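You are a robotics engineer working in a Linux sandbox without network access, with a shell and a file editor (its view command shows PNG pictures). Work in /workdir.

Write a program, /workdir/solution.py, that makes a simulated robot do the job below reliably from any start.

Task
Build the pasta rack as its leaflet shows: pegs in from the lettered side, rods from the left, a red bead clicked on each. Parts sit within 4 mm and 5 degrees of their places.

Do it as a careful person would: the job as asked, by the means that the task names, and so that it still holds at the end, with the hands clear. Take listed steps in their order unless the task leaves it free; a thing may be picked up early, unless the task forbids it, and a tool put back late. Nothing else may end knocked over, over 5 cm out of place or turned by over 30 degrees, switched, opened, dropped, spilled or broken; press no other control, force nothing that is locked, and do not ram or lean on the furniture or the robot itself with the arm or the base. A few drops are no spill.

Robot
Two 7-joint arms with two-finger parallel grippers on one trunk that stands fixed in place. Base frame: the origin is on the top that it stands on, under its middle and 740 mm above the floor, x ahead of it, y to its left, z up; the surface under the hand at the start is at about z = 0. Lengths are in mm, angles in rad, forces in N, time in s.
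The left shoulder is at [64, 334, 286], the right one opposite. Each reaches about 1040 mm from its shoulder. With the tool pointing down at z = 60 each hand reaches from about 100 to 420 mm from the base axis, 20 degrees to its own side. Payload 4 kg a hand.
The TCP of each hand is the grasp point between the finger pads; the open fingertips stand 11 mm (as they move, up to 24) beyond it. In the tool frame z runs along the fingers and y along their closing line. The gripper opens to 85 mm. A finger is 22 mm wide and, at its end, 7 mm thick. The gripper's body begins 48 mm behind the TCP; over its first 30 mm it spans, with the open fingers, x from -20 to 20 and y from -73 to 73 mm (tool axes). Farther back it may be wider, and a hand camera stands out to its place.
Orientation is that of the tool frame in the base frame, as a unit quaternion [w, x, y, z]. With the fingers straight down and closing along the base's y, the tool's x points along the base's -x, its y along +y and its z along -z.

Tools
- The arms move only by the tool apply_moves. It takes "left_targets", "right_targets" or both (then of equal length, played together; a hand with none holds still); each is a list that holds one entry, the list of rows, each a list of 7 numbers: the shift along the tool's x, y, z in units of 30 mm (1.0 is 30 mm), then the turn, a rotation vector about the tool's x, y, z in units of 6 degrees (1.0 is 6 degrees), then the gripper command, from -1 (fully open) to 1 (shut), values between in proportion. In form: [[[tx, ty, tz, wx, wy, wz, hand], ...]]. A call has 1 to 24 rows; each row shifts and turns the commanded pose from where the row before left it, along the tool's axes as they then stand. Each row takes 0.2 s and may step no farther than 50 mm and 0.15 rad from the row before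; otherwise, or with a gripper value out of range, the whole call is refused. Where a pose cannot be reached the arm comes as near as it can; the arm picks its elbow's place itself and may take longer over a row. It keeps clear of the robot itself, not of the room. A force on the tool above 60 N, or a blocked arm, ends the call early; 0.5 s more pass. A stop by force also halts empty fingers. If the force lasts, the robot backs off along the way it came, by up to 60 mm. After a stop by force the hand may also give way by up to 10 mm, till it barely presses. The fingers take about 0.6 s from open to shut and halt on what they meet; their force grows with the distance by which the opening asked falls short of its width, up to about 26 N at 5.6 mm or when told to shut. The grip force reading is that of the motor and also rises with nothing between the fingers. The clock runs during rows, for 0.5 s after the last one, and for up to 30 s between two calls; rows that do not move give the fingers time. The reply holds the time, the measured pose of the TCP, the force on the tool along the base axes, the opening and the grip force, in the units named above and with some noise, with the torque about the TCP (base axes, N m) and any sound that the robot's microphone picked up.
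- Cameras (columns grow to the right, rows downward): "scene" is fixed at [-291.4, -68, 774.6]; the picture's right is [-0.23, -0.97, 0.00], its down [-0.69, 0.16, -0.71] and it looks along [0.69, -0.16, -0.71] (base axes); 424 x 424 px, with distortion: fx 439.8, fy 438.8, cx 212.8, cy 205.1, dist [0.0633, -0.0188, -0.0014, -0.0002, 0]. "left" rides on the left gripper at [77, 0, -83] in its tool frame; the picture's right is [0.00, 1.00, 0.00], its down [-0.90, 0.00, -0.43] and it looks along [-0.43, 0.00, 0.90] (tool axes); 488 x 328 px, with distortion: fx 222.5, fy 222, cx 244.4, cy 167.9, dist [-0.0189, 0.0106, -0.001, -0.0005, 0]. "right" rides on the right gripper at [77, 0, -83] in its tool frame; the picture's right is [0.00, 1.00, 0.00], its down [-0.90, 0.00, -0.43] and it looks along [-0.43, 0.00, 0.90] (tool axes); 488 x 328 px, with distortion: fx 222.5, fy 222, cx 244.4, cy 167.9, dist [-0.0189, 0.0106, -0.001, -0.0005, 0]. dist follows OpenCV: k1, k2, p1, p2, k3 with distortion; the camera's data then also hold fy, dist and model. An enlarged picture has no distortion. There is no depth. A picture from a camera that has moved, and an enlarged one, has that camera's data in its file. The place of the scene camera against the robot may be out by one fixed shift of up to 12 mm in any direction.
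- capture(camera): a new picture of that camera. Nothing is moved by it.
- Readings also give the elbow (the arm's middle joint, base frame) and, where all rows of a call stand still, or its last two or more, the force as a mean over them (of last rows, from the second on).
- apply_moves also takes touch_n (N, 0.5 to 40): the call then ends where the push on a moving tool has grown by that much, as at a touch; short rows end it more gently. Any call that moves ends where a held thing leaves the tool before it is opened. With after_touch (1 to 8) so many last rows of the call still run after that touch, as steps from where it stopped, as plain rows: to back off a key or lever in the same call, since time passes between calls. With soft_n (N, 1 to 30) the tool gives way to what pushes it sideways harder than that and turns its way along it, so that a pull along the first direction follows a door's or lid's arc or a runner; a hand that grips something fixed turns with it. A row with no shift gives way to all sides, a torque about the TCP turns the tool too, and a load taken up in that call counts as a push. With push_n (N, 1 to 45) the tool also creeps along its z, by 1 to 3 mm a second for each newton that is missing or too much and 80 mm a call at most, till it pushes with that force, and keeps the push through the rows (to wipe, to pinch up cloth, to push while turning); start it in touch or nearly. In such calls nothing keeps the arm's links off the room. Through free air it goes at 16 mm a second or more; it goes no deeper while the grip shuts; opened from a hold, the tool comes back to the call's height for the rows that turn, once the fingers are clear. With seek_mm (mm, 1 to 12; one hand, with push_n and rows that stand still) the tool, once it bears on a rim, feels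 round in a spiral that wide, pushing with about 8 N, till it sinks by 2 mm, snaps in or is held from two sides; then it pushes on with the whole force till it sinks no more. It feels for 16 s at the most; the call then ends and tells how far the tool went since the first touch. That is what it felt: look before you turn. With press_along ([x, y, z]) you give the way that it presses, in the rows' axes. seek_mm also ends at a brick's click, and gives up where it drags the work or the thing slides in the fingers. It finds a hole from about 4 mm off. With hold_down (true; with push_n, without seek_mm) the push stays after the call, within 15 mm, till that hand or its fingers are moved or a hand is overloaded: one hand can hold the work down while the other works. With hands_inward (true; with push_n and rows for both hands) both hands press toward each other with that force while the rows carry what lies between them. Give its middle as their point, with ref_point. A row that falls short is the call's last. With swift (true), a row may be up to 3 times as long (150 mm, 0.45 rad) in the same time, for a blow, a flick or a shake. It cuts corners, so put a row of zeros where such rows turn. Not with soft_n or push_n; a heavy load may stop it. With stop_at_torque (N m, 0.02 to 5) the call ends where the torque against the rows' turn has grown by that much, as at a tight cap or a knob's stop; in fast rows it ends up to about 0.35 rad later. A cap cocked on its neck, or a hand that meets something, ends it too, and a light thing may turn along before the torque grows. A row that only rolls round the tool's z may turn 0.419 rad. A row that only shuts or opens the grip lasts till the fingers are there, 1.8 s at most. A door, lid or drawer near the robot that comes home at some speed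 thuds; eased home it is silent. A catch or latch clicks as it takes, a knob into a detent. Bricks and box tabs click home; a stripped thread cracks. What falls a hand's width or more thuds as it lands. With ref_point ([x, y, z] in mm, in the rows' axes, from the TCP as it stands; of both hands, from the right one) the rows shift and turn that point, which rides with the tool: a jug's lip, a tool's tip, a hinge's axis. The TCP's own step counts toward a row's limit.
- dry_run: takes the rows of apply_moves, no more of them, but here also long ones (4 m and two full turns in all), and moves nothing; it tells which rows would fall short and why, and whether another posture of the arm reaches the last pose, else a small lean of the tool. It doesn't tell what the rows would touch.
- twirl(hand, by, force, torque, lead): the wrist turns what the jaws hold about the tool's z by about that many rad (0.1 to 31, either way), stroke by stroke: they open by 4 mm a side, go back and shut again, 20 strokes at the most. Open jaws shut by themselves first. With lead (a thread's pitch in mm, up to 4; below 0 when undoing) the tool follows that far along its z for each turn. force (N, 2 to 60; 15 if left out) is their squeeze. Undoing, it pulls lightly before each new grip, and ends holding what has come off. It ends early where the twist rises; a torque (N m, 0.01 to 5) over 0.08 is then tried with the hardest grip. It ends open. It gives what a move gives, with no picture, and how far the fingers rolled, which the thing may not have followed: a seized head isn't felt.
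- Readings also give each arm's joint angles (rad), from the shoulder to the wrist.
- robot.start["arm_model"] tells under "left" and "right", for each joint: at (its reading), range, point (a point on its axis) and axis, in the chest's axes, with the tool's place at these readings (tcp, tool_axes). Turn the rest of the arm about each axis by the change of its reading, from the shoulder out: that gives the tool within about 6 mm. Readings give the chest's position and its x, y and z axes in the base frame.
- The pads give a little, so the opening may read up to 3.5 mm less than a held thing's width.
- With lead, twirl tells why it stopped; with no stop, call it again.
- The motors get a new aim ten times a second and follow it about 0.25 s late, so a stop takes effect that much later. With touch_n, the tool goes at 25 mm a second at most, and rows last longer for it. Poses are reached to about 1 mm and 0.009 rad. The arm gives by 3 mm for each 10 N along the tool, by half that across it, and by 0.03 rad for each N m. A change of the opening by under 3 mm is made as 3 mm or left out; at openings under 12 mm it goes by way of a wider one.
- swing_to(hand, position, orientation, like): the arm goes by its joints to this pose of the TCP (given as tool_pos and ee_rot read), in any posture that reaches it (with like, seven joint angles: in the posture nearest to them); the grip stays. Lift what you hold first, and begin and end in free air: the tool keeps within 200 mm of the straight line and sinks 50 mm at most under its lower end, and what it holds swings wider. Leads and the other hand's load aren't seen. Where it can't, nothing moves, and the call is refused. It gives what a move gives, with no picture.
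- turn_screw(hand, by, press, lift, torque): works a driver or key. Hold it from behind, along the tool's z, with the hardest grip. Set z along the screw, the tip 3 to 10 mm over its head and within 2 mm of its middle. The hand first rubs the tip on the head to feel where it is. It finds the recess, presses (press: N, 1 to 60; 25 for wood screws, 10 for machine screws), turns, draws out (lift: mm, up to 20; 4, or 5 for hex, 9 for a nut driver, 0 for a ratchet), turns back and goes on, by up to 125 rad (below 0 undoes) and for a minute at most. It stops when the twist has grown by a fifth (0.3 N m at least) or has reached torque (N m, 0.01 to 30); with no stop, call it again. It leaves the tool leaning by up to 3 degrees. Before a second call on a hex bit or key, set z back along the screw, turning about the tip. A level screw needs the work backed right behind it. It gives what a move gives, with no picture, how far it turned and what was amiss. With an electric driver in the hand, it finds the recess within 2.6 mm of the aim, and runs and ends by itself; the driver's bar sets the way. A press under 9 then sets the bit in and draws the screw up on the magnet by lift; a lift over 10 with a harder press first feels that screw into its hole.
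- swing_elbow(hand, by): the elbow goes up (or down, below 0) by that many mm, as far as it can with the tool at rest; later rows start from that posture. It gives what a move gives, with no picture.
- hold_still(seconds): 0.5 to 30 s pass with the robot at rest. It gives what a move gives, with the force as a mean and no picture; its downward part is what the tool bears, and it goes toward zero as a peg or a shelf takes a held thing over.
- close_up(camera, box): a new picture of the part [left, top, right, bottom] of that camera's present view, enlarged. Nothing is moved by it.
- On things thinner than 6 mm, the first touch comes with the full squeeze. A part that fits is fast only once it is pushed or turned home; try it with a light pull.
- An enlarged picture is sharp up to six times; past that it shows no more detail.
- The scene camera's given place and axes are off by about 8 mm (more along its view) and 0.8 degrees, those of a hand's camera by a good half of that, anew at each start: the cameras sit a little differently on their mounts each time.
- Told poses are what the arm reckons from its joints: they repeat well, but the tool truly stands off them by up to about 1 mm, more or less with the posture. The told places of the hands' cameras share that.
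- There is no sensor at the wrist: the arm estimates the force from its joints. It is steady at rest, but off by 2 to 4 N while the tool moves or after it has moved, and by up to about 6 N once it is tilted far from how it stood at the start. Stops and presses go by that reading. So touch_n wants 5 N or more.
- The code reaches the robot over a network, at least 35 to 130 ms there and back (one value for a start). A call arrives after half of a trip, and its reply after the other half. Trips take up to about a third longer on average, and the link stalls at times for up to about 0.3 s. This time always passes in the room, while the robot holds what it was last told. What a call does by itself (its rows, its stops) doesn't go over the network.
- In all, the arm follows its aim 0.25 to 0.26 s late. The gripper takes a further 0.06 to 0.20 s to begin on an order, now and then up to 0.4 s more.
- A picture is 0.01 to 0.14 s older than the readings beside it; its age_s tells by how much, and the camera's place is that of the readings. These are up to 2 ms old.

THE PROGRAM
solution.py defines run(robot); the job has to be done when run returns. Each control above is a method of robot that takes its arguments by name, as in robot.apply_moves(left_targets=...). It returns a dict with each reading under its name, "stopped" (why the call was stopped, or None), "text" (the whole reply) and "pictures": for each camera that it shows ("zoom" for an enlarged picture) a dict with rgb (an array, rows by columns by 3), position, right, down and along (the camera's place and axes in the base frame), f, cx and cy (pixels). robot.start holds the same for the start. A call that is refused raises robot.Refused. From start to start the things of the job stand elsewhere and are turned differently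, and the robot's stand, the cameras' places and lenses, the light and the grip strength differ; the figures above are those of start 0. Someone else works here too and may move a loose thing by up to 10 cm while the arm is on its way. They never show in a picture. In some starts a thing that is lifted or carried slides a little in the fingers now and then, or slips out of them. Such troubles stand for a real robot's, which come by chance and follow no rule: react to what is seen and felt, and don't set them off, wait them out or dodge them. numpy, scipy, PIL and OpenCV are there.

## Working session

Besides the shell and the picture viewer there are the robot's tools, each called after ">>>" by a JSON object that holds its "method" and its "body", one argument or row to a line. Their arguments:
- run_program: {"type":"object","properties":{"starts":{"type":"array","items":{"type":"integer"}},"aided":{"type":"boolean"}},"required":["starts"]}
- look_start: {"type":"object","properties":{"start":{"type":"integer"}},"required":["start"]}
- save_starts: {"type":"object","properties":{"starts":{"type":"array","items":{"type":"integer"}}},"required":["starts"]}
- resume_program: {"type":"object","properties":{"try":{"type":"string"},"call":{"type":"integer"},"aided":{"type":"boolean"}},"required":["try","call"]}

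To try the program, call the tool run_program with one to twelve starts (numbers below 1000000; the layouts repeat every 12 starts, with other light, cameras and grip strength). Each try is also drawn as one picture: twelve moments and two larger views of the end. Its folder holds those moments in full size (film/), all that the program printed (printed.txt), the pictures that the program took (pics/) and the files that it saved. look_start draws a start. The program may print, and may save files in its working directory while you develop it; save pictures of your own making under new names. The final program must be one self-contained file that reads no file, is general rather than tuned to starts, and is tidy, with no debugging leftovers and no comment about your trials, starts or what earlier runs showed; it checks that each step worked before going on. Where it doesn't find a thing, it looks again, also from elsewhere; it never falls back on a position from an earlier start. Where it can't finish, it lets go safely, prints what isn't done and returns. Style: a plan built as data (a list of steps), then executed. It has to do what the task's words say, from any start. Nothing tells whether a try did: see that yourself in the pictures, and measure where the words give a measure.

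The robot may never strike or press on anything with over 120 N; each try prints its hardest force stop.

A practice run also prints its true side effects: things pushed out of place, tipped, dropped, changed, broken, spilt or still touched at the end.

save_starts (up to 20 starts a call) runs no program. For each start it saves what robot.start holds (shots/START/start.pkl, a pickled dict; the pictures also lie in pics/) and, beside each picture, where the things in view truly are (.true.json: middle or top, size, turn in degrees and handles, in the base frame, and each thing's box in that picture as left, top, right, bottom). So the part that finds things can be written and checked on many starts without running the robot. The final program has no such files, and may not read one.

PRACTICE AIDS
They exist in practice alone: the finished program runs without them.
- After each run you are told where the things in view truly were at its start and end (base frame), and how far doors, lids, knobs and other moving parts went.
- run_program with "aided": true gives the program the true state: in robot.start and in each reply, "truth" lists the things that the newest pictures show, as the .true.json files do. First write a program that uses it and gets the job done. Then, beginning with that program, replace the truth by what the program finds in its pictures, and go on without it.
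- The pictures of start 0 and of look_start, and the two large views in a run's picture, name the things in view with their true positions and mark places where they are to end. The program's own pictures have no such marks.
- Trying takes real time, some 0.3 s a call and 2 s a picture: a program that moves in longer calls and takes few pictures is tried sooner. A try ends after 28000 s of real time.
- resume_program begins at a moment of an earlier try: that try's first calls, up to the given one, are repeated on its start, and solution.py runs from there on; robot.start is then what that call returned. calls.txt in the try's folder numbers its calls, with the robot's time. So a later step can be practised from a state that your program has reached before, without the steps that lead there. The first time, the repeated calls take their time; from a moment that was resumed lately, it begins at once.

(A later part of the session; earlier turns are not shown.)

View /tmp/m.png

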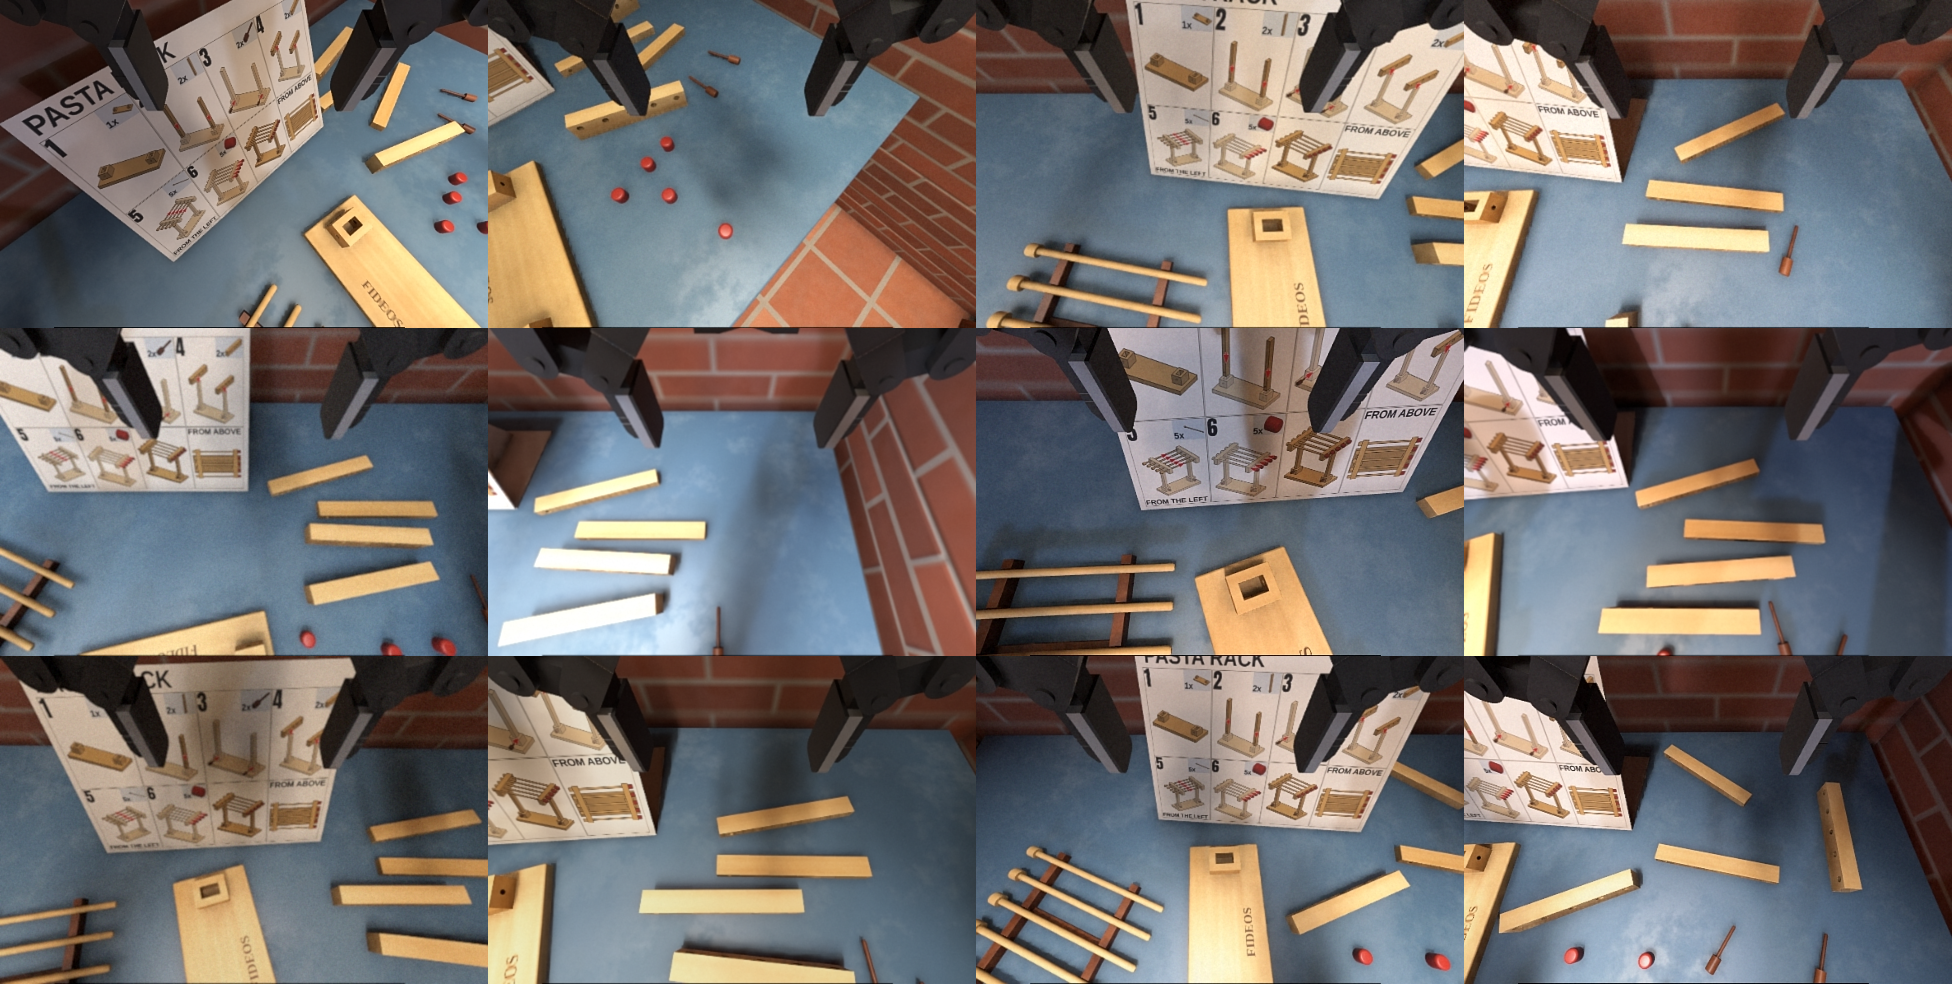

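```bash
mkdir -p /workdir/dev; cd /workdir; cat > dev/base.py <<'EOF'
import numpy as np, cv2, pickle
from scipy.spatial.transform import Rotation as Rot
np.set_printoptions(precision=2, suppress=True, linewidth=160)

def quat2R(q): return Rot.from_quat([q[1],q[2],q[3],q[0]]).as_matrix()
def R2quat(R):
    q=Rot.from_matrix(R).as_quat(); return [q[3],q[0],q[1],q[2]]
def unit(v):
    v=np.asarray(v,float); return v/np.linalg.norm(v)
def frame(z,x):
    z=unit(z); x=np.asarray(x,float); x=unit(x-z*(x@z)); return np.column_stack([x,np.cross(z,x),z])
class Bot:
    def __init__(s,robot):
        s.r=robot; s.last=robot.start; s.grip={'left':-1,'right':-1}
    def pose(s,h): return np.array(s.last[h+'_tool_pos'],float),quat2R(s.last[h+'_ee_rot'])
    def rows(s,h,p1,R1,step=40,ang=0.13,grip=None):
        p0,R0=s.pose(h)
        if grip is not None: s.grip[h]=grip
        rv=Rot.from_matrix(R0.T@R1).as_rotvec()
        n=max(1,int(np.ceil(max(np.linalg.norm(p1-p0)/step,np.linalg.norm(rv)/ang))))
        out=[];R=R0
        for i in range(n):
            out.append(list(R.T@(p1-p0)/n/30)+list(rv/n/np.radians(6))+[s.grip[h]])
            R=R@Rot.from_rotvec(rv/n).as_matrix()
        return [[float(v) for v in r] for r in out]
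    def move(s,h,p1,R1=None,step=40,grip=None,**kw):
        p1=np.array(p1,float)
        if R1 is None: R1=s.pose(h)[1]
        rows=s.rows(h,p1,R1,step,grip=grip)
        for i in range(0,len(rows),24):
            s.last=s.r.apply_moves(**{h+'_targets':[rows[i:i+24]]},**kw)
            if s.last['stopped']: print('stopped',s.last['stopped']);break
        p,R=s.pose(h)
        print(h,'at',p,'err',p-p1,'rot err',np.degrees(Rot.from_matrix(R1.T@R).as_rotvec()))
        return s.last
    def look(s,h,target,along,dist,up=(0,0,1)):
        along=unit(along); up=np.array(up,float)
        down=unit(up-along*(up@along))
        right=np.cross(down,along)
        C=np.column_stack([right,down,along])
        Ct=np.array([[0,1,0],[-.903,0,-.43],[-.43,0,.903]]).T
        R=C@Ct.T
        u,_,v=np.linalg.svd(R);R=u@v
        return s.move(h,np.array(target)-along*dist-R@np.array([77,0,-83]),R)
EOF
cat dev/base.py > solution.py; cat >> solution.py <<'EOF'
def run(robot):
    b=Bot(robot)
    print(robot.start.get('truth'))
    print([a for a in dir(robot) if not a.startswith('__')])
    r=b.look('left',[577,377,125],[0.8,0,-0.6],330)
    print(r['text']); print(r.keys(), r['pictures'].keys())
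    print(r.get('truth'))
    for y in (40,120,200):
        for x in (90,190,290):
            z=robot.close_up(camera='left',box=[x,y,x+120,y+90])
    print(z['text']);print(z.keys()); print({k:(v if k!='rgb' else v.shape) for k,v in z['pictures']['zoom'].items()})
    z=robot.close_up(camera='left',box=[80,50,410,280])
    print({k:(v if k!='rgb' else v.shape) for k,v in z['pictures']['zoom'].items()})
EOF
```

```text
(no output)
```

>>> {"method": "run_program", "body": {
  "starts": [5],
  "aided": true
}}

```text
start 5: the program ran to its end; ended at 3 s after 11 calls; force stops 0; side effects: none; picture: runs/002_start5/film.png
truly, at the start (base frame, mm): rack foot middle [284.0, 451.0, 27.0], turned 3.0 degrees; rack post middle [604.0, 25.0, 9.0], turned 52.0 degrees; cross bar middle [331.0, 246.0, 22.0], turned 20.0 degrees; locking peg middle [260.0, -4.0, 8.0], turned -124.0 degrees; rack post middle [398.0, 4.0, 9.0], turned 79.0 degrees; cross bar middle [453.0, -228.0, 22.0], turned 86.0 degrees; locking peg middle [245.0, -162.0, 8.0], turned -111.0 degrees; drying rod middle [199.0, 764.0, 19.0], turned -22.0 degrees; drying rod middle [242.0, 747.0, 19.0], turned -22.0 degrees; drying rod middle [285.0, 730.0, 19.0], turned -22.0 degrees; drying rod middle [328.0, 713.0, 19.0], turned -22.0 degrees; drying rod middle [371.0, 697.0, 19.0], turned -22.0 degrees; end bead middle [249.0, 234.0, 11.0], turned 134.0 degrees; end bead middle [244.0, 116.0, 11.0], turned -106.0 degrees; end bead middle [198.0, 87.0, 11.0], turned -75.0 degrees; leaflet middle [577.0, 377.0, 133.0], turned -94.0 degrees
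truly, at the end (base frame, mm): rack foot middle [284.0, 451.0, 27.0], turned 3.0 degrees; rack post middle [604.0, 25.0, 9.0], turned 52.0 degrees; cross bar middle [331.0, 246.0, 22.0], turned 20.0 degrees; locking peg middle [260.0, -4.0, 8.0], turned -124.0 degrees; rack post middle [398.0, 4.0, 9.0], turned 79.0 degrees; cross bar middle [453.0, -228.0, 22.0], turned 86.0 degrees; locking peg middle [245.0, -162.0, 8.0], turned -111.0 degrees; drying rod middle [199.0, 764.0, 19.0], turned -22.0 degrees; drying rod middle [242.0, 747.0, 19.0], turned -22.0 degrees; drying rod middle [285.0, 730.0, 19.0], turned -22.0 degrees; drying rod middle [328.0, 713.0, 19.0], turned -22.0 degrees; drying rod middle [371.0, 697.0, 19.0], turned -22.0 degrees; end bead middle [249.0, 234.0, 11.0], turned 134.0 degrees; end bead middle [244.0, 116.0, 11.0], turned -106.0 degrees; end bead middle [198.0, 87.0, 11.0], turned -75.0 degrees; leaflet middle [577.0, 377.0, 133.0], turned -94.0 degrees
'name': 'cross bar', 'centre': [331.0, 246.0, 22.0], 'size': [28.0, 210.0, 43.0], 'yaw': 20.0, 'tilt': 0, 'foot_top_z': [0.0, 43.0]}, {'name': 'locking peg', 'centre': [260.0, -4.0, 8.0], 'size': [16.0, 16.0, 78.0], 'yaw': -124.0, 'tilt': 90, 'foot_top_z': [-1.0, 17.0]}, {'name': 'rack post', 'centre': [398.0, 4.0, 9.0], 'size': [18.0, 30.0, 230.0], 'yaw': 79.0, 'tilt': 90, 'foot_top_z': [0.0, 18.0]}, {'name': 'cross bar', 'centre': [453.0, -228.0, 22.0], 'size': [28.0, 210.0, 43.0], 'yaw': 86.0, 'tilt': 0, 'foot_top_z': [0.0, 43.0]}, {'name': 'locking peg', 'centre': [245.0, -162.0, 8.0], 'size': [16.0, 16.0, 78.0], 'yaw': -111.0, 'tilt': 90, 'foot_top_z': [-1.0, 17.0]}, {'name': 'drying rod', 'centre': [199.0, 764.0, 19.0], 'size': [20.0, 20.0, 289.0], 'yaw': -22.0, 'tilt': 90, 'foot_top_z':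 [7.0, 31.0]}, {'name': 'drying rod', 'centre': [242.0, 747.0, 19.0], 'size': [20.0, 20.0, 289.0], 'yaw': -22.0, 'tilt': 90, 'foot_top_z': [7.0, 31.0]}, {'name': 'drying rod', 'centre': [285.0, 730.0, 19.0], 'size': [20.0, 20.0, 289.0], 'yaw': -22.0, 'tilt': 90, 'foot_top_z': [7.0, 31.0]}, {'name': 'drying rod', 'centre': [328.0, 713.0, 19.0], 'size': [20.0, 20.0, 289.0], 'yaw': -22.0, 'tilt': 90, 'foot_top_z': [7.0, 31.0]}, {'name': 'drying rod', 'centre': [371.0, 697.0, 19.0], 'size': [20.0, 20.0, 289.0], 'yaw': -22.0, 'tilt': 90, 'foot_top_z': [7.0, 31.0]}, {'name': 'end bead', 'centre': [249.0, 234.0, 11.0], 'size': [22.0, 22.0, 21.0], 'yaw': 134.0, 'tilt': 0, 'foot_top_z': [0.0, 21.0]}, {'name': 'end bead', 'centre': [244.0, 116.0, 11.0], 'size': [22.0, 22.0, 21.0], 'yaw': -106.0, 'tilt': 0, 'foot_top_z': [0.0, 21.0]}, {'name': 'end bead', 'centre': [198.0, 87.0, 11.0], 'size': [22.0, 22.0, 21.0], 'yaw': -75.0, 'tilt': 0, 'foot_top_z': [0.0, 21.0]}, {'name': 'leaflet', 'centre': [577.0, 377.0, 133.0], 'size': [420.0, 193.0, 265.0], 'yaw': -94.0, 'tilt': 0, 'foot_top_z': [0.0, 265.0]}]
3.57 times; it has an f, cx and cy of its own
dict_keys(['stopped', 'text', '3.57 times; it has an f, cx and cy of its own', 'truth', 'pictures'])
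{'position': array([313.2, 377.8, 322.4]), 'right': array([-0.,  1., -0.]), 'down': array([0.6, 0. , 0.8]), 'along': array([ 0.8, -0. , -0.6]), 'f': 795.2, 'cx': -136.9, 'cy': -115.3, 'age_s': 0.139, 'rgb': (327, 488, 3)}
{'position': array([313.2, 377.8, 322.4]), 'right': array([-0.,  1., -0.]), 'down': array([0.6, 0. , 0.8]), 'along': array([ 0.8, -0. , -0.6]), 'f': 313.2, 'cx': 242.7, 'cy': 167.3, 'age_s': 0.113, 'rgb': (327, 488, 3)}
```

```bash
cd /workdir; ls -R runs/002_start5 | head -60; cat runs/002_start5/calls.txt; cut -c1-400 runs/002_start5/printed.txt; cat > dev/mont.py <<'EOF'
import sys,numpy as np
from PIL import Image
# mont.py out cols flip scale files...
out,cols,flip,sc=sys.argv[1],int(sys.argv[2]),int(sys.argv[3]),float(sys.argv[4])
ims=[Image.open(f).convert('RGB') for f in sys.argv[5:]]
if flip: ims=[i.rotate(180) for i in ims]
ims=[i.resize((int(i.width*sc),int(i.height*sc)),Image.LANCZOS) for i in ims]
w=max(i.width for i in ims);h=max(i.height for i in ims)
m=Image.new('RGB',(w*cols,h*((len(ims)+cols-1)//cols)))
for k,i in enumerate(ims): m.paste(i,(k%cols*w,k//cols*h))
m.save(out)
EOF
python3 dev/mont.py /tmp/m.png 3 1 1.2 $(ls runs/002_start5/pics/*zoom*.png | head -9 | tac)
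```

```text
runs/002_start5:
calls.txt
film
film.png
pics
printed.txt
solution.py

runs/002_start5/film:
00_0s.png
01_0s.png
02_0s.png
03_0s.png
04_0s.png
05_0s.png
06_3s.png
07_3s.png
08_3s.png
09_3s.png
10_3s.png
11_3s.png

runs/002_start5/pics:
000_left.json
000_left.png
000_right.json
000_right.png
000_scene.json
000_scene.png
002_zoom.json
002_zoom.png
003_zoom.json
003_zoom.png
004_zoom.json
004_zoom.png
005_zoom.json
005_zoom.png
006_zoom.json
006_zoom.png
007_zoom.json
007_zoom.png
008_zoom.json
008_zoom.png
009_zoom.json
009_zoom.png
010_zoom.json
010_zoom.png
011_zoom.json
011_zoom.png
1 1.5 s apply_moves
2 1.6 s close_up
3 1.9 s close_up
4 2.1 s close_up
5 2.2 s close_up
6 2.3 s close_up
7 2.5 s close_up
8 2.6 s close_up
9 2.8 s close_up
10 2.9 s close_up
11 3.1 s close_up
[{'name': 'rack foot', 'centre': [284.0, 451.0, 27.0], 'size': [300.0, 130.0, 54.0], 'yaw': 3.0, 'tilt': 0, 'foot_top_z': [0.0, 54.0]}, {'name': 'rack post', 'centre': [604.0, 25.0, 9.0], 'size': [18.0, 30.0, 230.0], 'yaw': 52.0, 'tilt': 90, 'foot_top_z': [0.0, 18.0]}, {'name': 'cross bar', 'centre': [331.0, 246.0, 22.0], 'size': [28.0, 210.0, 43.0], 'yaw': 20.0, 'tilt': 0, 'foot_top_z': [0.0, 43.
['Refused', '_answer', '_n', 'start']
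left at [419.9 377.2 284.8] err [ 0.16  0.2  -0.44] rot err [-0.05  0.12 -0.22]
clock: 1.5
left_tool_pos: [419.9, 377.2, 284.8]
left_ee_rot: [0.238, -0.002, 0.971, 0.0]
left_wrist_force: [-2.7, -0.3, 0.6]
left_moment: [-0.05, -0.25, -0.06]
left_grip_width: 85.1
left_grasp_force: 0.1
left_joint angles: [0.082, -0.152, 0.26, 2.19, -0.08, 0.627, -2.908]
left_elbow: [-1.1, 341.1, 702.1]
right_tool_pos: [375.7, 21.1, 339.7]
right_ee_rot: [0.0, 0.0, 1.0, 0.0]
right_wrist_force: [-0.1, 0.0, 0.0]
right_moment: [-0.01, -0.01, -0.01]
right_grip_width: 85.1
right_grasp_force: 0.1
right_joint angles: [0.857, 0.386, 0.033, 1.269, -0.012, 1.487, 2.316]
right_elbow: [167.9, -214.0, 676.1]
left joints allow a turn about the tool's z of: [6.283, -0.175]
chest position: [0.0, -0.1, 285.9]
chest axes: [[1.0, 0.0, 0.0], [0.0, 1.0, 0.0], [0.0, 0.0, 1.0]]
dict_keys(['stopped', 'text', 'clock', 'left_tool_pos', 'left_ee_rot', 'left_wrist_force', 'left_moment', 'left_grip_width', 'left_grasp_force', 'left_joint angles', 'left_elbow', 'right_tool_pos', 'right_ee_rot', 'right_wrist_force', 'right_moment', 'right_grip_width', 'right_grasp_force', 'right_joint angles', 'right_elbow', "left joints allow a turn about the tool's z of", 'chest position', 'ch
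[{'name': 'rack foot', 'centre': [284.0, 451.0, 27.0], 'size': [300.0, 130.0, 54.0], 'yaw': 3.0, 'tilt': 0, 'foot_top_z': [0.0, 54.0]}, {'name': 'rack post', 'centre': [604.0, 25.0, 9.0], 'size': [18.0, 30.0, 230.0], 'yaw': 52.0, 'tilt': 90, 'foot_top_z': [0.0, 18.0]}, {'name': 'cross bar', 'centre': [331.0, 246.0, 22.0], 'size': [28.0, 210.0, 43.0], 'yaw': 20.0, 'tilt': 0, 'foot_top_z': [0.0, 43.
3.57 times; it has an f, cx and cy of its own
dict_keys(['stopped', 'text', '3.57 times; it has an f, cx and cy of its own', 'truth', 'pictures'])
{'position': array([313.2, 377.8, 322.4]), 'right': array([-0.,  1., -0.]), 'down': array([0.6, 0. , 0.8]), 'along': array([ 0.8, -0. , -0.6]), 'f': 795.2, 'cx': -136.9, 'cy': -115.3, 'age_s': 0.139, 'rgb': (327, 488, 3)}
{'position': array([313.2, 377.8, 322.4]), 'right': array([-0.,  1., -0.]), 'down': array([0.6, 0. , 0.8]), 'along': array([ 0.8, -0. , -0.6]), 'f': 313.2, 'cx': 242.7, 'cy': 167.3, 'age_s': 0.113, 'rgb': (327, 488, 3)}
```

View /tmp/m.png

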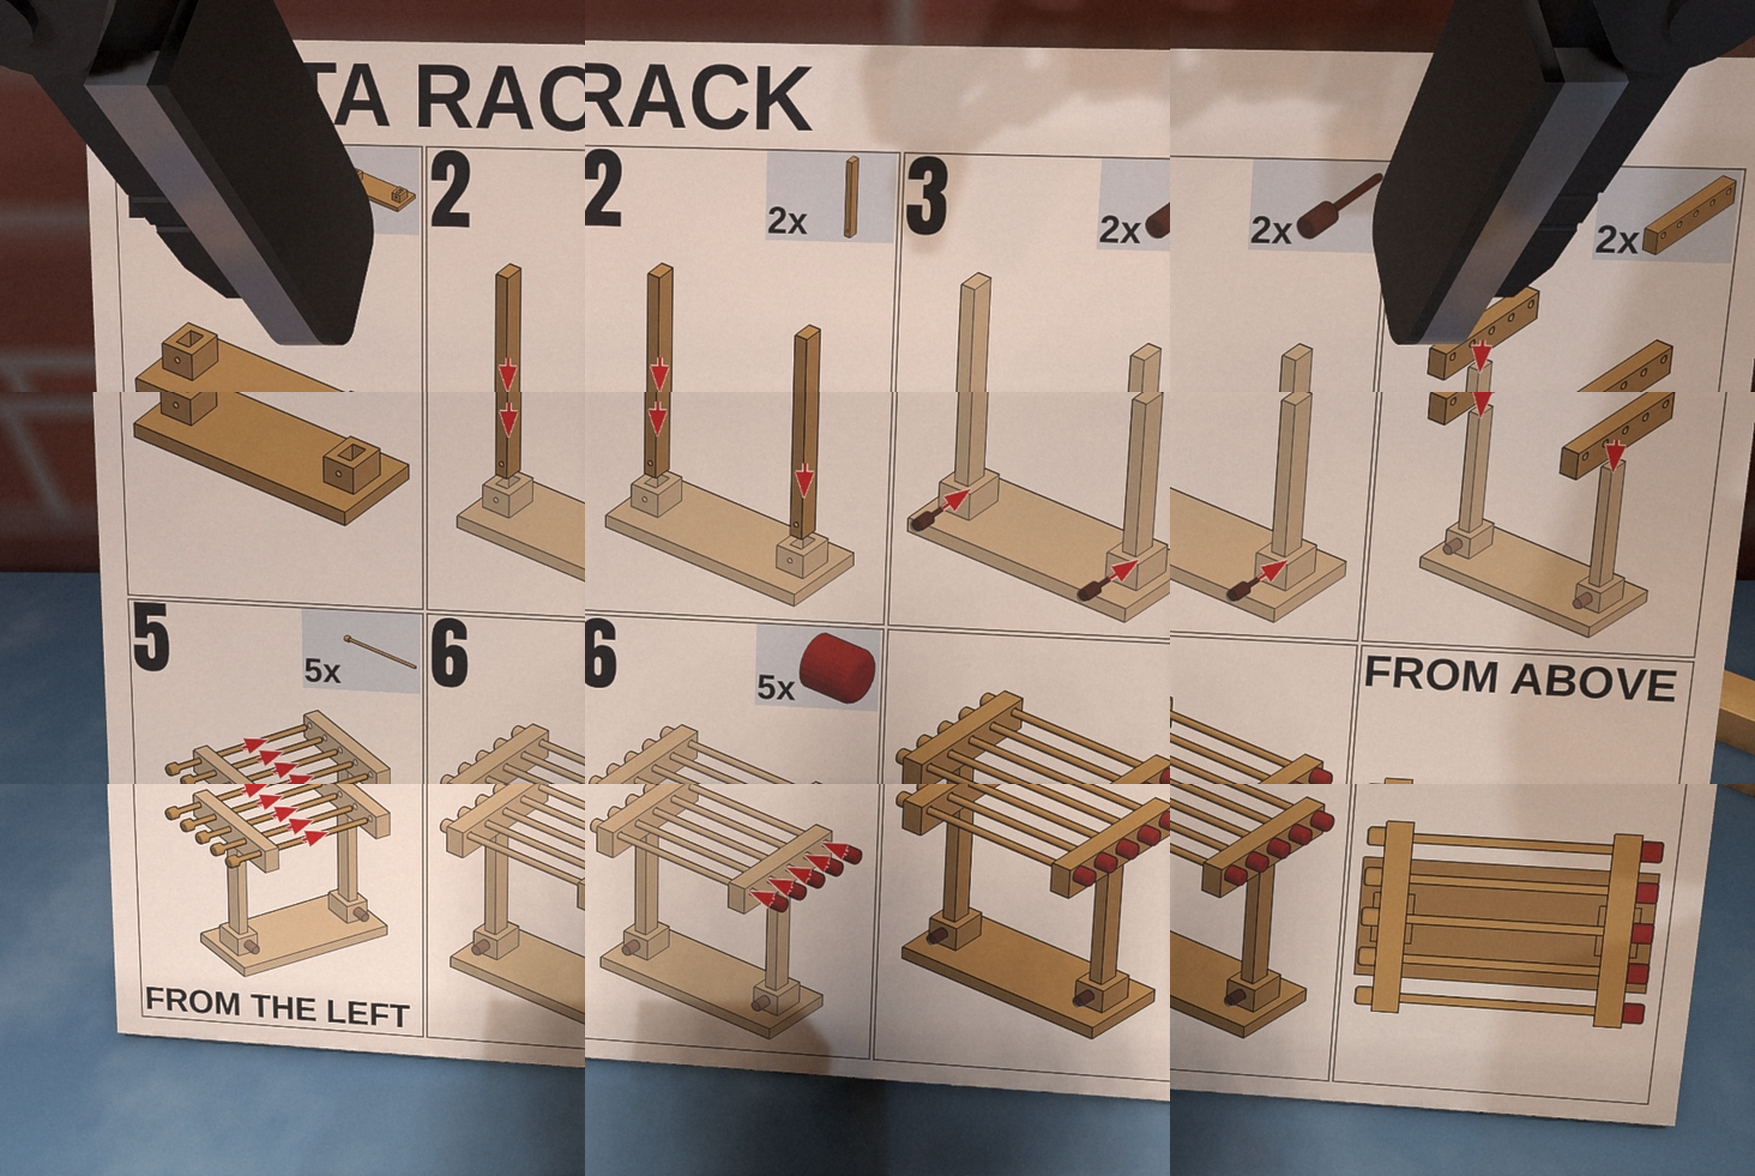

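```bash
cd /workdir; cat >> dev/base.py <<'EOF'
    def cam(s,h):
        p,R=s.pose(h); P=s.r.start['pictures'][h]
        p0=np.array(s.r.start[h+'_tool_pos']);R0=quat2R(s.r.start[h+'_ee_rot'])
        C=np.column_stack([P['right'],P['down'],P['along']])
        return p+R@R0.T@(P['position']-p0),R@R0.T@C,P
    def zoom(s,h,target,size):
        c,C,P=s.cam(h); q=C.T@(np.array(target)-c)
        u=P['cx']+P['f']*q[0]/q[2];v=P['cy']+P['f']*q[1]/q[2]; w=P['f']*size/q[2]/2
        H,W=P['rgb'].shape[:2]
        box=[int(max(0,u-w)),int(max(0,v-w*.67)),int(min(W,u+w)),int(min(H,v+w*.67))]
        return s.r.close_up(camera=h,box=box)['pictures']['zoom']
def Rz(d): return Rot.from_euler('z',d,degrees=True).as_matrix()
EOF
cat dev/base.py > solution.py; cat >> solution.py <<'EOF'
def run(robot):
    b=Bot(robot)
    F=lambda x,y,z: np.array([284,451,0])+Rz(3)@np.array([x,y,z])
    b.look('left',F(0,0,14),[0,0,-1],330,up=[1,0,0]); b.zoom('left',F(0,0,14),380)
    b.look('left',F(105,0,54),[0,0,-1],200,up=[1,0,0]); b.zoom('left',F(105,0,54),100)
    b.look('left',F(-105,0,54),[0,0,-1],200,up=[1,0,0]); b.zoom('left',F(-105,0,54),100)
    b.look('left',[370,697,19],[0,0,-1],300,up=[1,0,0]); b.zoom('left',[370,697,19],350)
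    b.zoom('left',[370+50,697+125,19],80);b.zoom('left',[370-50,697-125,19],80)
    b.move('left',[300,700,350])
    b.look('right',F(105,-20,34),[0,1,-1],260); b.zoom('right',F(105,-20,34),100); b.zoom('right',F(-105,-20,34),120)
    b.look('right',[331,246,22],[1,.3,-1],260); b.zoom('right',[331,246,22],250);b.zoom('right',[331,246,22],100);b.zoom('right',[249,234,11],70)
    b.look('right',[398,4,9],[1,0,-1],260); b.zoom('right',[398,4,9],280); b.zoom('right',[398+20,4-100,9],90);b.zoom('right',[398-20,4+100,9],90)
    b.look('right',[260,-4,8],[0,0,-1],200,up=[1,0,0]); b.zoom('right',[260,-4,8],130)
EOF
```

```text
(no output)
```

>>> {"method": "run_program", "body": {
  "starts": [5]
}}

```text
start 5: the program ran to its end; ended at 24 s after 24 calls; force stops 0; side effects: none; picture: runs/003_start5/film.png
truly, at the start (base frame, mm): rack foot middle [284.0, 451.0, 27.0], turned 3.0 degrees; rack post middle [604.0, 25.0, 9.0], turned 52.0 degrees; cross bar middle [331.0, 246.0, 22.0], turned 20.0 degrees; locking peg middle [260.0, -4.0, 8.0], turned -124.0 degrees; rack post middle [398.0, 4.0, 9.0], turned 79.0 degrees; cross bar middle [453.0, -228.0, 22.0], turned 86.0 degrees; locking peg middle [245.0, -162.0, 8.0], turned -111.0 degrees; drying rod middle [199.0, 764.0, 19.0], turned -22.0 degrees; drying rod middle [242.0, 747.0, 19.0], turned -22.0 degrees; drying rod middle [285.0, 730.0, 19.0], turned -22.0 degrees; drying rod middle [328.0, 713.0, 19.0], turned -22.0 degrees; drying rod middle [371.0, 697.0, 19.0], turned -22.0 degrees; end bead middle [249.0, 234.0, 11.0], turned 134.0 degrees; end bead middle [244.0, 116.0, 11.0], turned -106.0 degrees; end bead middle [198.0, 87.0, 11.0], turned -75.0 degrees; leaflet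 middle [577.0, 377.0, 133.0], turned -94.0 degrees
truly, at the end (base frame, mm): rack foot middle [284.0, 451.0, 27.0], turned 3.0 degrees; rack post middle [604.0, 25.0, 9.0], turned 52.0 degrees; cross bar middle [331.0, 246.0, 22.0], turned 20.0 degrees; locking peg middle [260.0, -4.0, 8.0], turned -124.0 degrees; rack post middle [398.0, 4.0, 9.0], turned 79.0 degrees; cross bar middle [453.0, -228.0, 22.0], turned 86.0 degrees; locking peg middle [245.0, -162.0, 8.0], turned -111.0 degrees; drying rod middle [199.0, 764.0, 19.0], turned -22.0 degrees; drying rod middle [242.0, 747.0, 19.0], turned -22.0 degrees; drying rod middle [285.0, 730.0, 19.0], turned -22.0 degrees; drying rod middle [328.0, 713.0, 19.0], turned -22.0 degrees; drying rod middle [371.0, 697.0, 19.0], turned -22.0 degrees; end bead middle [249.0, 234.0, 11.0], turned 134.0 degrees; end bead middle [244.0, 116.0, 11.0], turned -106.0 degrees; end bead middle [198.0, 87.0, 11.0], turned -75.0 degrees; end bead middle [148.0, -5.0, 11.0], turned -121.0 degrees
left at [317.7 450.8 235.6] err [-0.14 -0.2  -0.36] rot err [ 0.14 -0.06 -0.09]
left at [422.7 457.  146.9] err [0.01 0.5  0.94] rot err [ 0.03 -0.06 -0.11]
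left at [213.4 446.1 145.5] err [ 0.42  0.6  -0.46] rot err [ 0.14 -0.06 -0.09]
left at [404.8 695.8 211.1] err [ 0.96 -1.2   0.14] rot err [-0.05  0.19  0.22]
left at [300.3 699.5 350.3] err [ 0.3 -0.5  0.3] rot err [-0.11 -0.11 -0.03]
right at [389.1 330.8 177.9] err [ -0.8  -22.2   12.52] rot err [1.21 1.12 6.04]
right at [248.5 220.8 151.9] err [ 0.19 -0.39  0.35] rot err [-0.07 -0.2  -0.01]
right at [313.9   3.6 139.7] err [-0.58 -0.4  -0.68] rot err [-0.34  0.2   0.06]
right at [293.6  -3.5  99.7] err [-0.24  0.5  -0.26] rot err [-0.11  0.3  -0.03]
```

```bash
cd /workdir; python3 dev/mont.py /tmp/m.png 4 0 1 $(ls runs/003_start5/pics/*zoom*.png); ls runs/003_start5/pics/*zoom*.png | xargs -n1 basename | tr '\n' ' '
```

```text
002_zoom.png 004_zoom.png 007_zoom.png 009_zoom.png 010_zoom.png 011_zoom.png 015_zoom.png 016_zoom.png 018_zoom.png 019_zoom.png 020_zoom.png 023_zoom.png 024_zoom.png 025_zoom.png 027_zoom.png 
```

View /tmp/m.png

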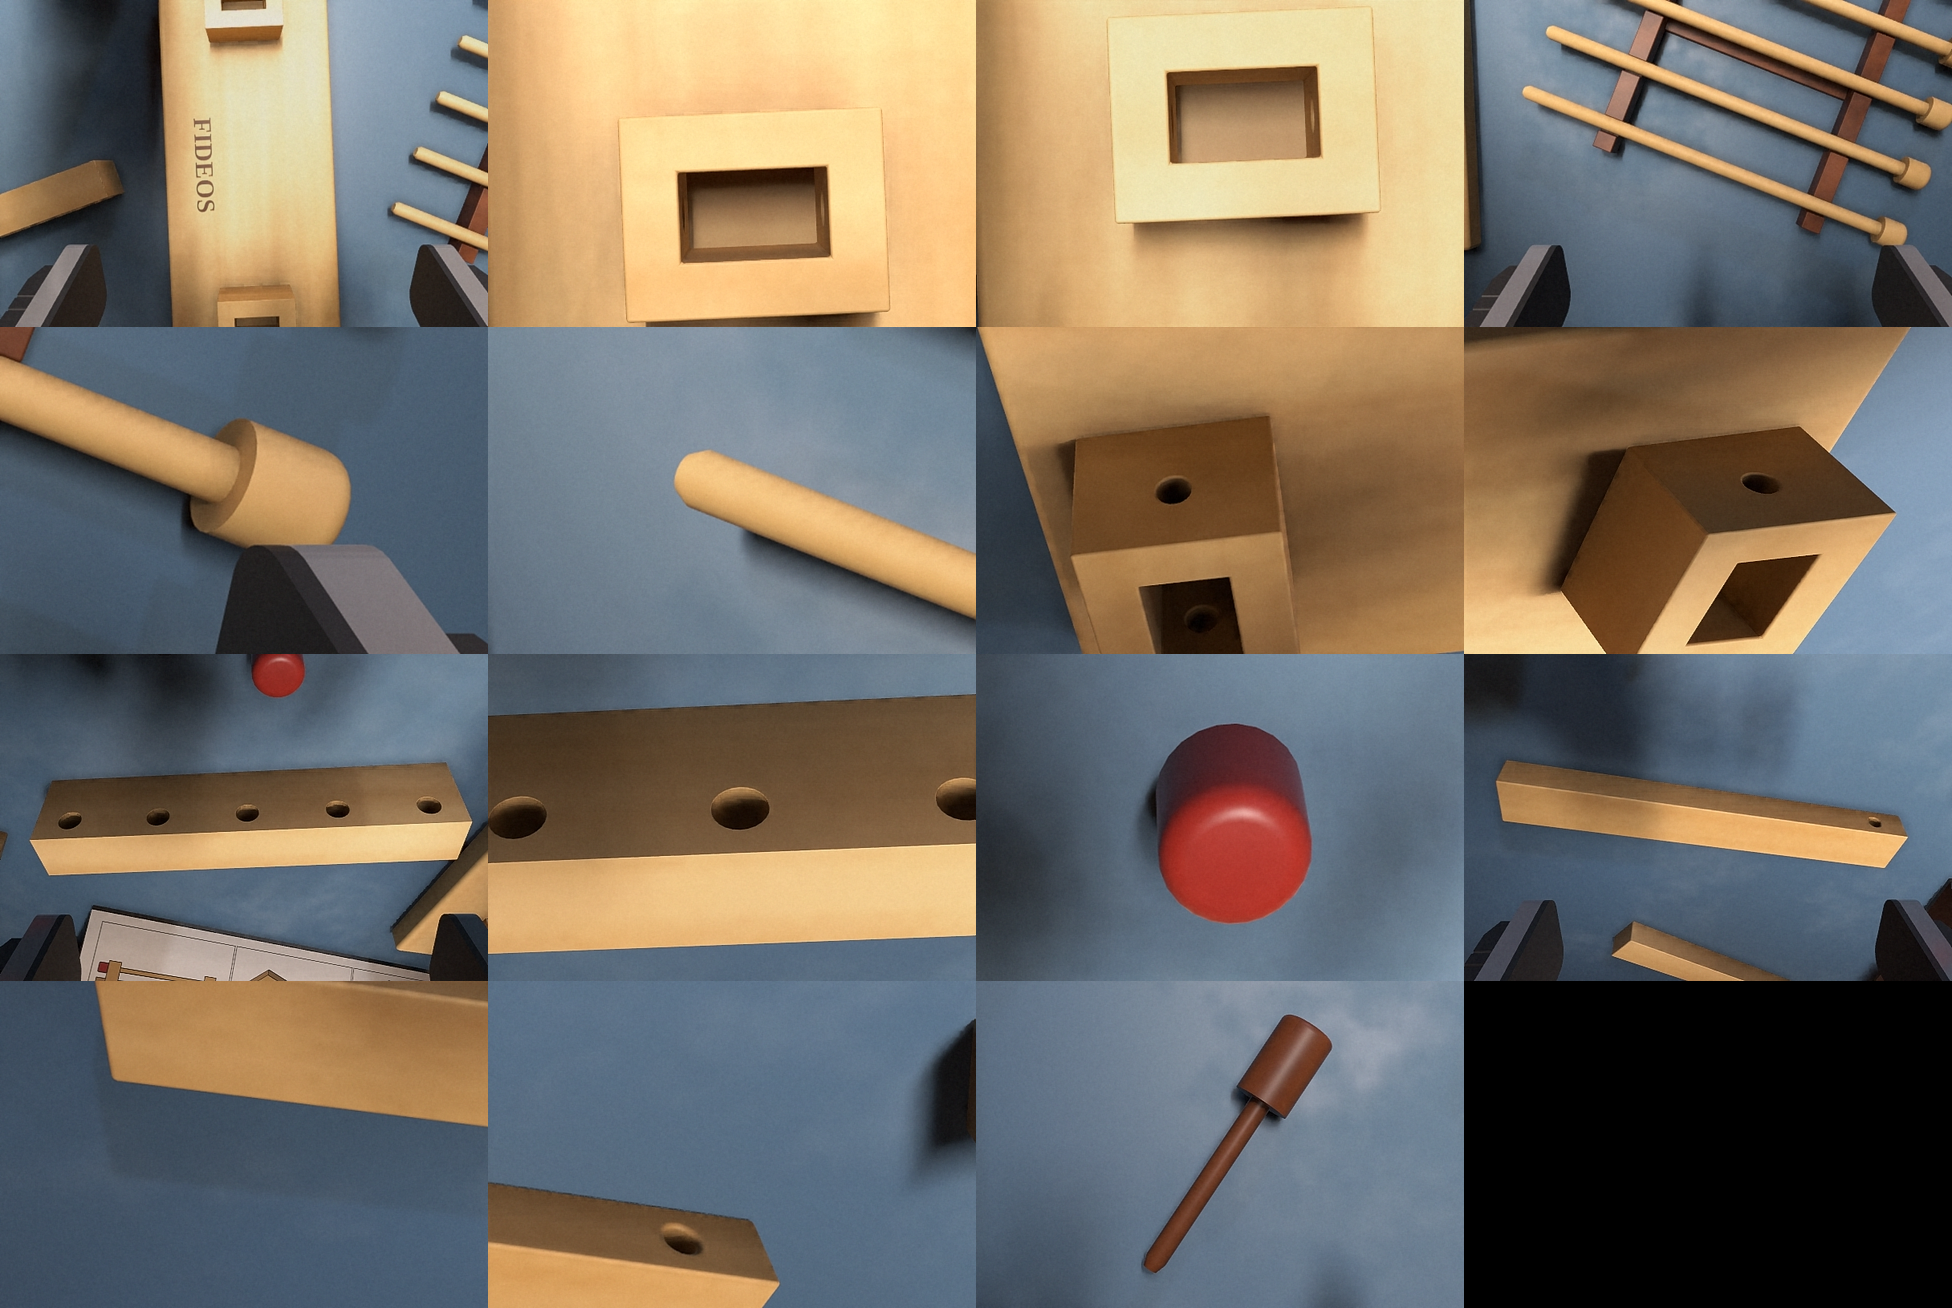

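```bash
cd /workdir; python3 - <<'EOF'
import pickle,sys
sys.path.insert(0,'dev')
from base import *
for i in range(12):
    d=pickle.load(open(f'shots/{i}/start.pkl','rb'))
    for h in ['left','right']:
        P=d['pictures'][h];p0=np.array(d[h+'_tool_pos']);R0=quat2R(d[h+'_ee_rot'])
        print(i,h,P['rgb'].shape,P['f'],P['fy'],P['cx'],P['cy'],P['dist'].tolist(),P['model'],R0.T@(P['position']-p0),(R0.T@P['along']).round(3).tolist(),(R0.T@P['right']).round(3).tolist())
EOF
cat dev/base.py > solution.py; cat >> solution.py <<'EOF'
def run(robot):
    b=Bot(robot)
    h='right'
    def show(t,r):
        b.last=r
        print(t,r['clock'],r[h+'_tool_pos'],r[h+'_ee_rot'],r[h+'_joint angles'],r[h+'_wrist_force'],r[h+'_grip_width'],r['stopped'])
    am=lambda rows,**k: robot.apply_moves(right_targets=[rows],**k)
    show('start',robot.start)
    for i in range(3): show('zero',am([[0,0,0,0,0,0,-1]]))
    for i in range(4): show('x+0.3',am([[-.01,0,0,0,0,0,-1]]))
    for i in range(4): show('x-0.3',am([[.01,0,0,0,0,0,-1]]))
    for i in range(4): show('y+0.3',am([[0,.01,0,0,0,0,-1]]))
    for i in range(2):
        show('y-120',am([[0,-1,0,0,0,0,-1]]*4)); show('hold',robot.hold_still(seconds=1)); show('zero',am([[0,0,0,0,0,0,-1]]))
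        show('y+120',am([[0,1,0,0,0,0,-1]]*4)); show('hold',robot.hold_still(seconds=1)); show('zero',am([[0,0,0,0,0,0,-1]]))
    show('z+90',am([[0,0,1,0,0,0,-1]]*3))
    show('z-90',am([[0,0,-1,0,0,0,-1]]*3))
    r=robot.dry_run(right_targets=[[[0,0,0,0,0,20,-1],[0,0,0,0,0,20,-1],[-30,0,0,0,0,0,-1]]]); print(r)
    r=robot.dry_run(right_targets=[[[0,0,0,0,0,-2,-1],[0,-3,0,0,0,0,-1]]]); print(r)
    r=robot.swing_to(hand=h,position=[350,-200,300],orientation=[0,0,1,0]); show('swing',r); print(r['text'])
    q=list(r[h+'_joint angles']); q[0]+=.8;q[2]+=.8
    r=robot.swing_to(hand=h,position=[350,-200,300],orientation=[0,0,1,0],like=q); show('swing like %s'%q,r)
    for i in range(2): show('zero',am([[0,0,0,0,0,0,-1]]*5))
    for i in range(2):
        show('z+90',am([[0,0,1,0,0,0,-1]]*3))
        show('z-90',am([[0,0,-1,0,0,0,-1]]*3))
    r=robot.swing_to(hand=h,position=[350,-200,300],orientation=[0,1,0,0]); show('swing',r)
    for g in [1,0.9,0.5,0,-0.5,-1]:
        r=am([[0,0,0,0,0,0,g]]); show('grip %s'%g,r); print(r[h+'_grasp_force'])
        if g in (1,0.5,-1): robot.close_up(camera=h,box=[74,100,414,328])
    r=robot.capture(camera=h); print(r.keys(), r['text'])
EOF
```

```text
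0 left (328, 488, 3) 222.5 222.0 244.4 167.9 [-0.0189, 0.0106, -0.001, -0.0005, 0.0] radial [ 76.34   0.1  -82.25] [-0.429, 0.001, 0.903] [0.001, 1.0, -0.001]
0 right (328, 488, 3) 222.5 222.0 244.4 167.9 [-0.0189, 0.0106, -0.001, -0.0005, 0.0] radial [ 76.4  -1.  -82.9] [-0.43, 0.001, 0.903] [0.0, 1.0, -0.001]
1 left (328, 488, 3) 222.5 222.0 244.4 167.9 [-0.0189, 0.0106, -0.001, -0.0005, 0.0] radial [ 76.54  -0.7  -82.45] [-0.43, -0.002, 0.903] [0.0, 1.0, 0.002]
1 right (328, 488, 3) 222.5 222.0 244.4 167.9 [-0.0189, 0.0106, -0.001, -0.0005, 0.0] radial [ 77.53  -1.16 -82.66] [-0.429, -0.001, 0.903] [0.001, 1.0, 0.001]
2 left (328, 488, 3) 222.5 222.0 244.4 167.9 [-0.0189, 0.0106, -0.001, -0.0005, 0.0] radial [ 77.3   0.7 -82.6] [-0.431, -0.0, 0.902] [-0.001, 1.0, -0.0]
2 right (328, 488, 3) 222.5 222.0 244.4 167.9 [-0.0189, 0.0106, -0.001, -0.0005, 0.0] radial [ 76.24   0.55 -82.65] [-0.43, 0.001, 0.903] [0.001, 1.0, -0.0]
3 left (328, 488, 3) 222.5 222.0 244.4 167.9 [-0.0189, 0.0106, -0.001, -0.0005, 0.0] radial [ 76.24  -0.3  -82.15] [-0.429, 0.0, 0.903] [0.002, 1.0, 0.001]
3 right (328, 488, 3) 222.5 222.0 244.4 167.9 [-0.0189, 0.0106, -0.001, -0.0005, 0.0] radial [ 76.8  -0.9 -82.6] [-0.43, 0.001, 0.903] [0.002, 1.0, -0.0]
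4 left (328, 488, 3) 222.5 222.0 244.4 167.9 [-0.0189, 0.0106, -0.001, -0.0005, 0.0] radial [ 76.9   -0.75 -82.4 ] [-0.431, -0.001, 0.903] [-0.002, 1.0, 0.0]
4 right (328, 488, 3) 222.5 222.0 244.4 167.9 [-0.0189, 0.0106, -0.001, -0.0005, 0.0] radial [ 77.5  -0.4 -82.8] [-0.43, -0.0, 0.903] [-0.001, 1.0, -0.0]
5 left (328, 488, 3) 222.5 222.0 244.4 167.9 [-0.0189, 0.0106, -0.001, -0.0005, 0.0] radial [ 76.8    0.55 -82.3 ] [-0.429, -0.0, 0.903] [0.001, 1.0, 0.0]
5 right (328, 488, 3) 222.5 222.0 244.4 167.9 [-0.0189, 0.0106, -0.001, -0.0005, 0.0] radial [ 76.1  -0.1 -82.9] [-0.43, -0.001, 0.903] [-0.001, 1.0, 0.001]
6 left (328, 488, 3) 222.5 222.0 244.4 167.9 [-0.0189, 0.0106, -0.001, -0.0005, 0.0] radial [ 76.9   0.9 -82.5] [-0.429, 0.0, 0.903] [0.0, 1.0, 0.0]
6 right (328, 488, 3) 222.5 222.0 244.4 167.9 [-0.0189, 0.0106, -0.001, -0.0005, 0.0] radial [ 75.64   0.08 -82.75] [-0.428, 0.001, 0.904] [0.001, 1.0, -0.001]
7 left (328, 488, 3) 222.5 222.0 244.4 167.9 [-0.0189, 0.0106, -0.001, -0.0005, 0.0] radial [ 76.7    0.65 -82.1 ] [-0.431, 0.001, 0.902] [0.002, 1.0, -0.001]
7 right (328, 488, 3) 222.5 222.0 244.4 167.9 [-0.0189, 0.0106, -0.001, -0.0005, 0.0] radial [ 75.8  -0.4 -82.5] [-0.432, 0.002, 0.902] [0.002, 1.0, -0.001]
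8 left (328, 488, 3) 222.5 222.0 244.4 167.9 [-0.0189, 0.0106, -0.001, -0.0005, 0.0] radial [ 76.8  -0.6 -82.4] [-0.43, -0.001, 0.903] [0.001, 1.0, 0.001]
8 right (328, 488, 3) 222.5 222.0 244.4 167.9 [-0.0189, 0.0106, -0.001, -0.0005, 0.0] radial [ 77.6   -0.66 -82.7 ] [-0.43, 0.0, 0.903] [0.001, 1.0, 0.001]
9 left (328, 488, 3) 222.5 222.0 244.4 167.9 [-0.0189, 0.0106, -0.001, -0.0005, 0.0] radial [ 76.66   0.42 -82.45] [-0.43, 0.001, 0.903] [-0.001, 1.0, -0.001]
9 right (328, 488, 3) 222.5 222.0 244.4 167.9 [-0.0189, 0.0106, -0.001, -0.0005, 0.0] radial [ 76.04   0.41 -82.65] [-0.429, 0.001, 0.903] [0.0, 1.0, -0.001]
10 left (328, 488, 3) 222.5 222.0 244.4 167.9 [-0.0189, 0.0106, -0.001, -0.0005, 0.0] radial [ 76.3    0.25 -82.2 ] [-0.43, -0.0, 0.903] [-0.0, 1.0, -0.0]
10 right (328, 488, 3) 222.5 222.0 244.4 167.9 [-0.0189, 0.0106, -0.001, -0.0005, 0.0] radial [ 76.03  -0.75 -82.75] [-0.43, -0.0, 0.903] [-0.0, 1.0, 0.0]
11 left (328, 488, 3) 222.5 222.0 244.4 167.9 [-0.0189, 0.0106, -0.001, -0.0005, 0.0] radial [ 76.5    0.15 -82.24] [-0.433, 0.002, 0.902] [0.0, 1.0, -0.002]
11 right (328, 488, 3) 222.5 222.0 244.4 167.9 [-0.0189, 0.0106, -0.001, -0.0005, 0.0] radial [ 76.33  -0.53 -82.65] [-0.43, 0.002, 0.903] [-0.001, 1.0, -0.002]
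```

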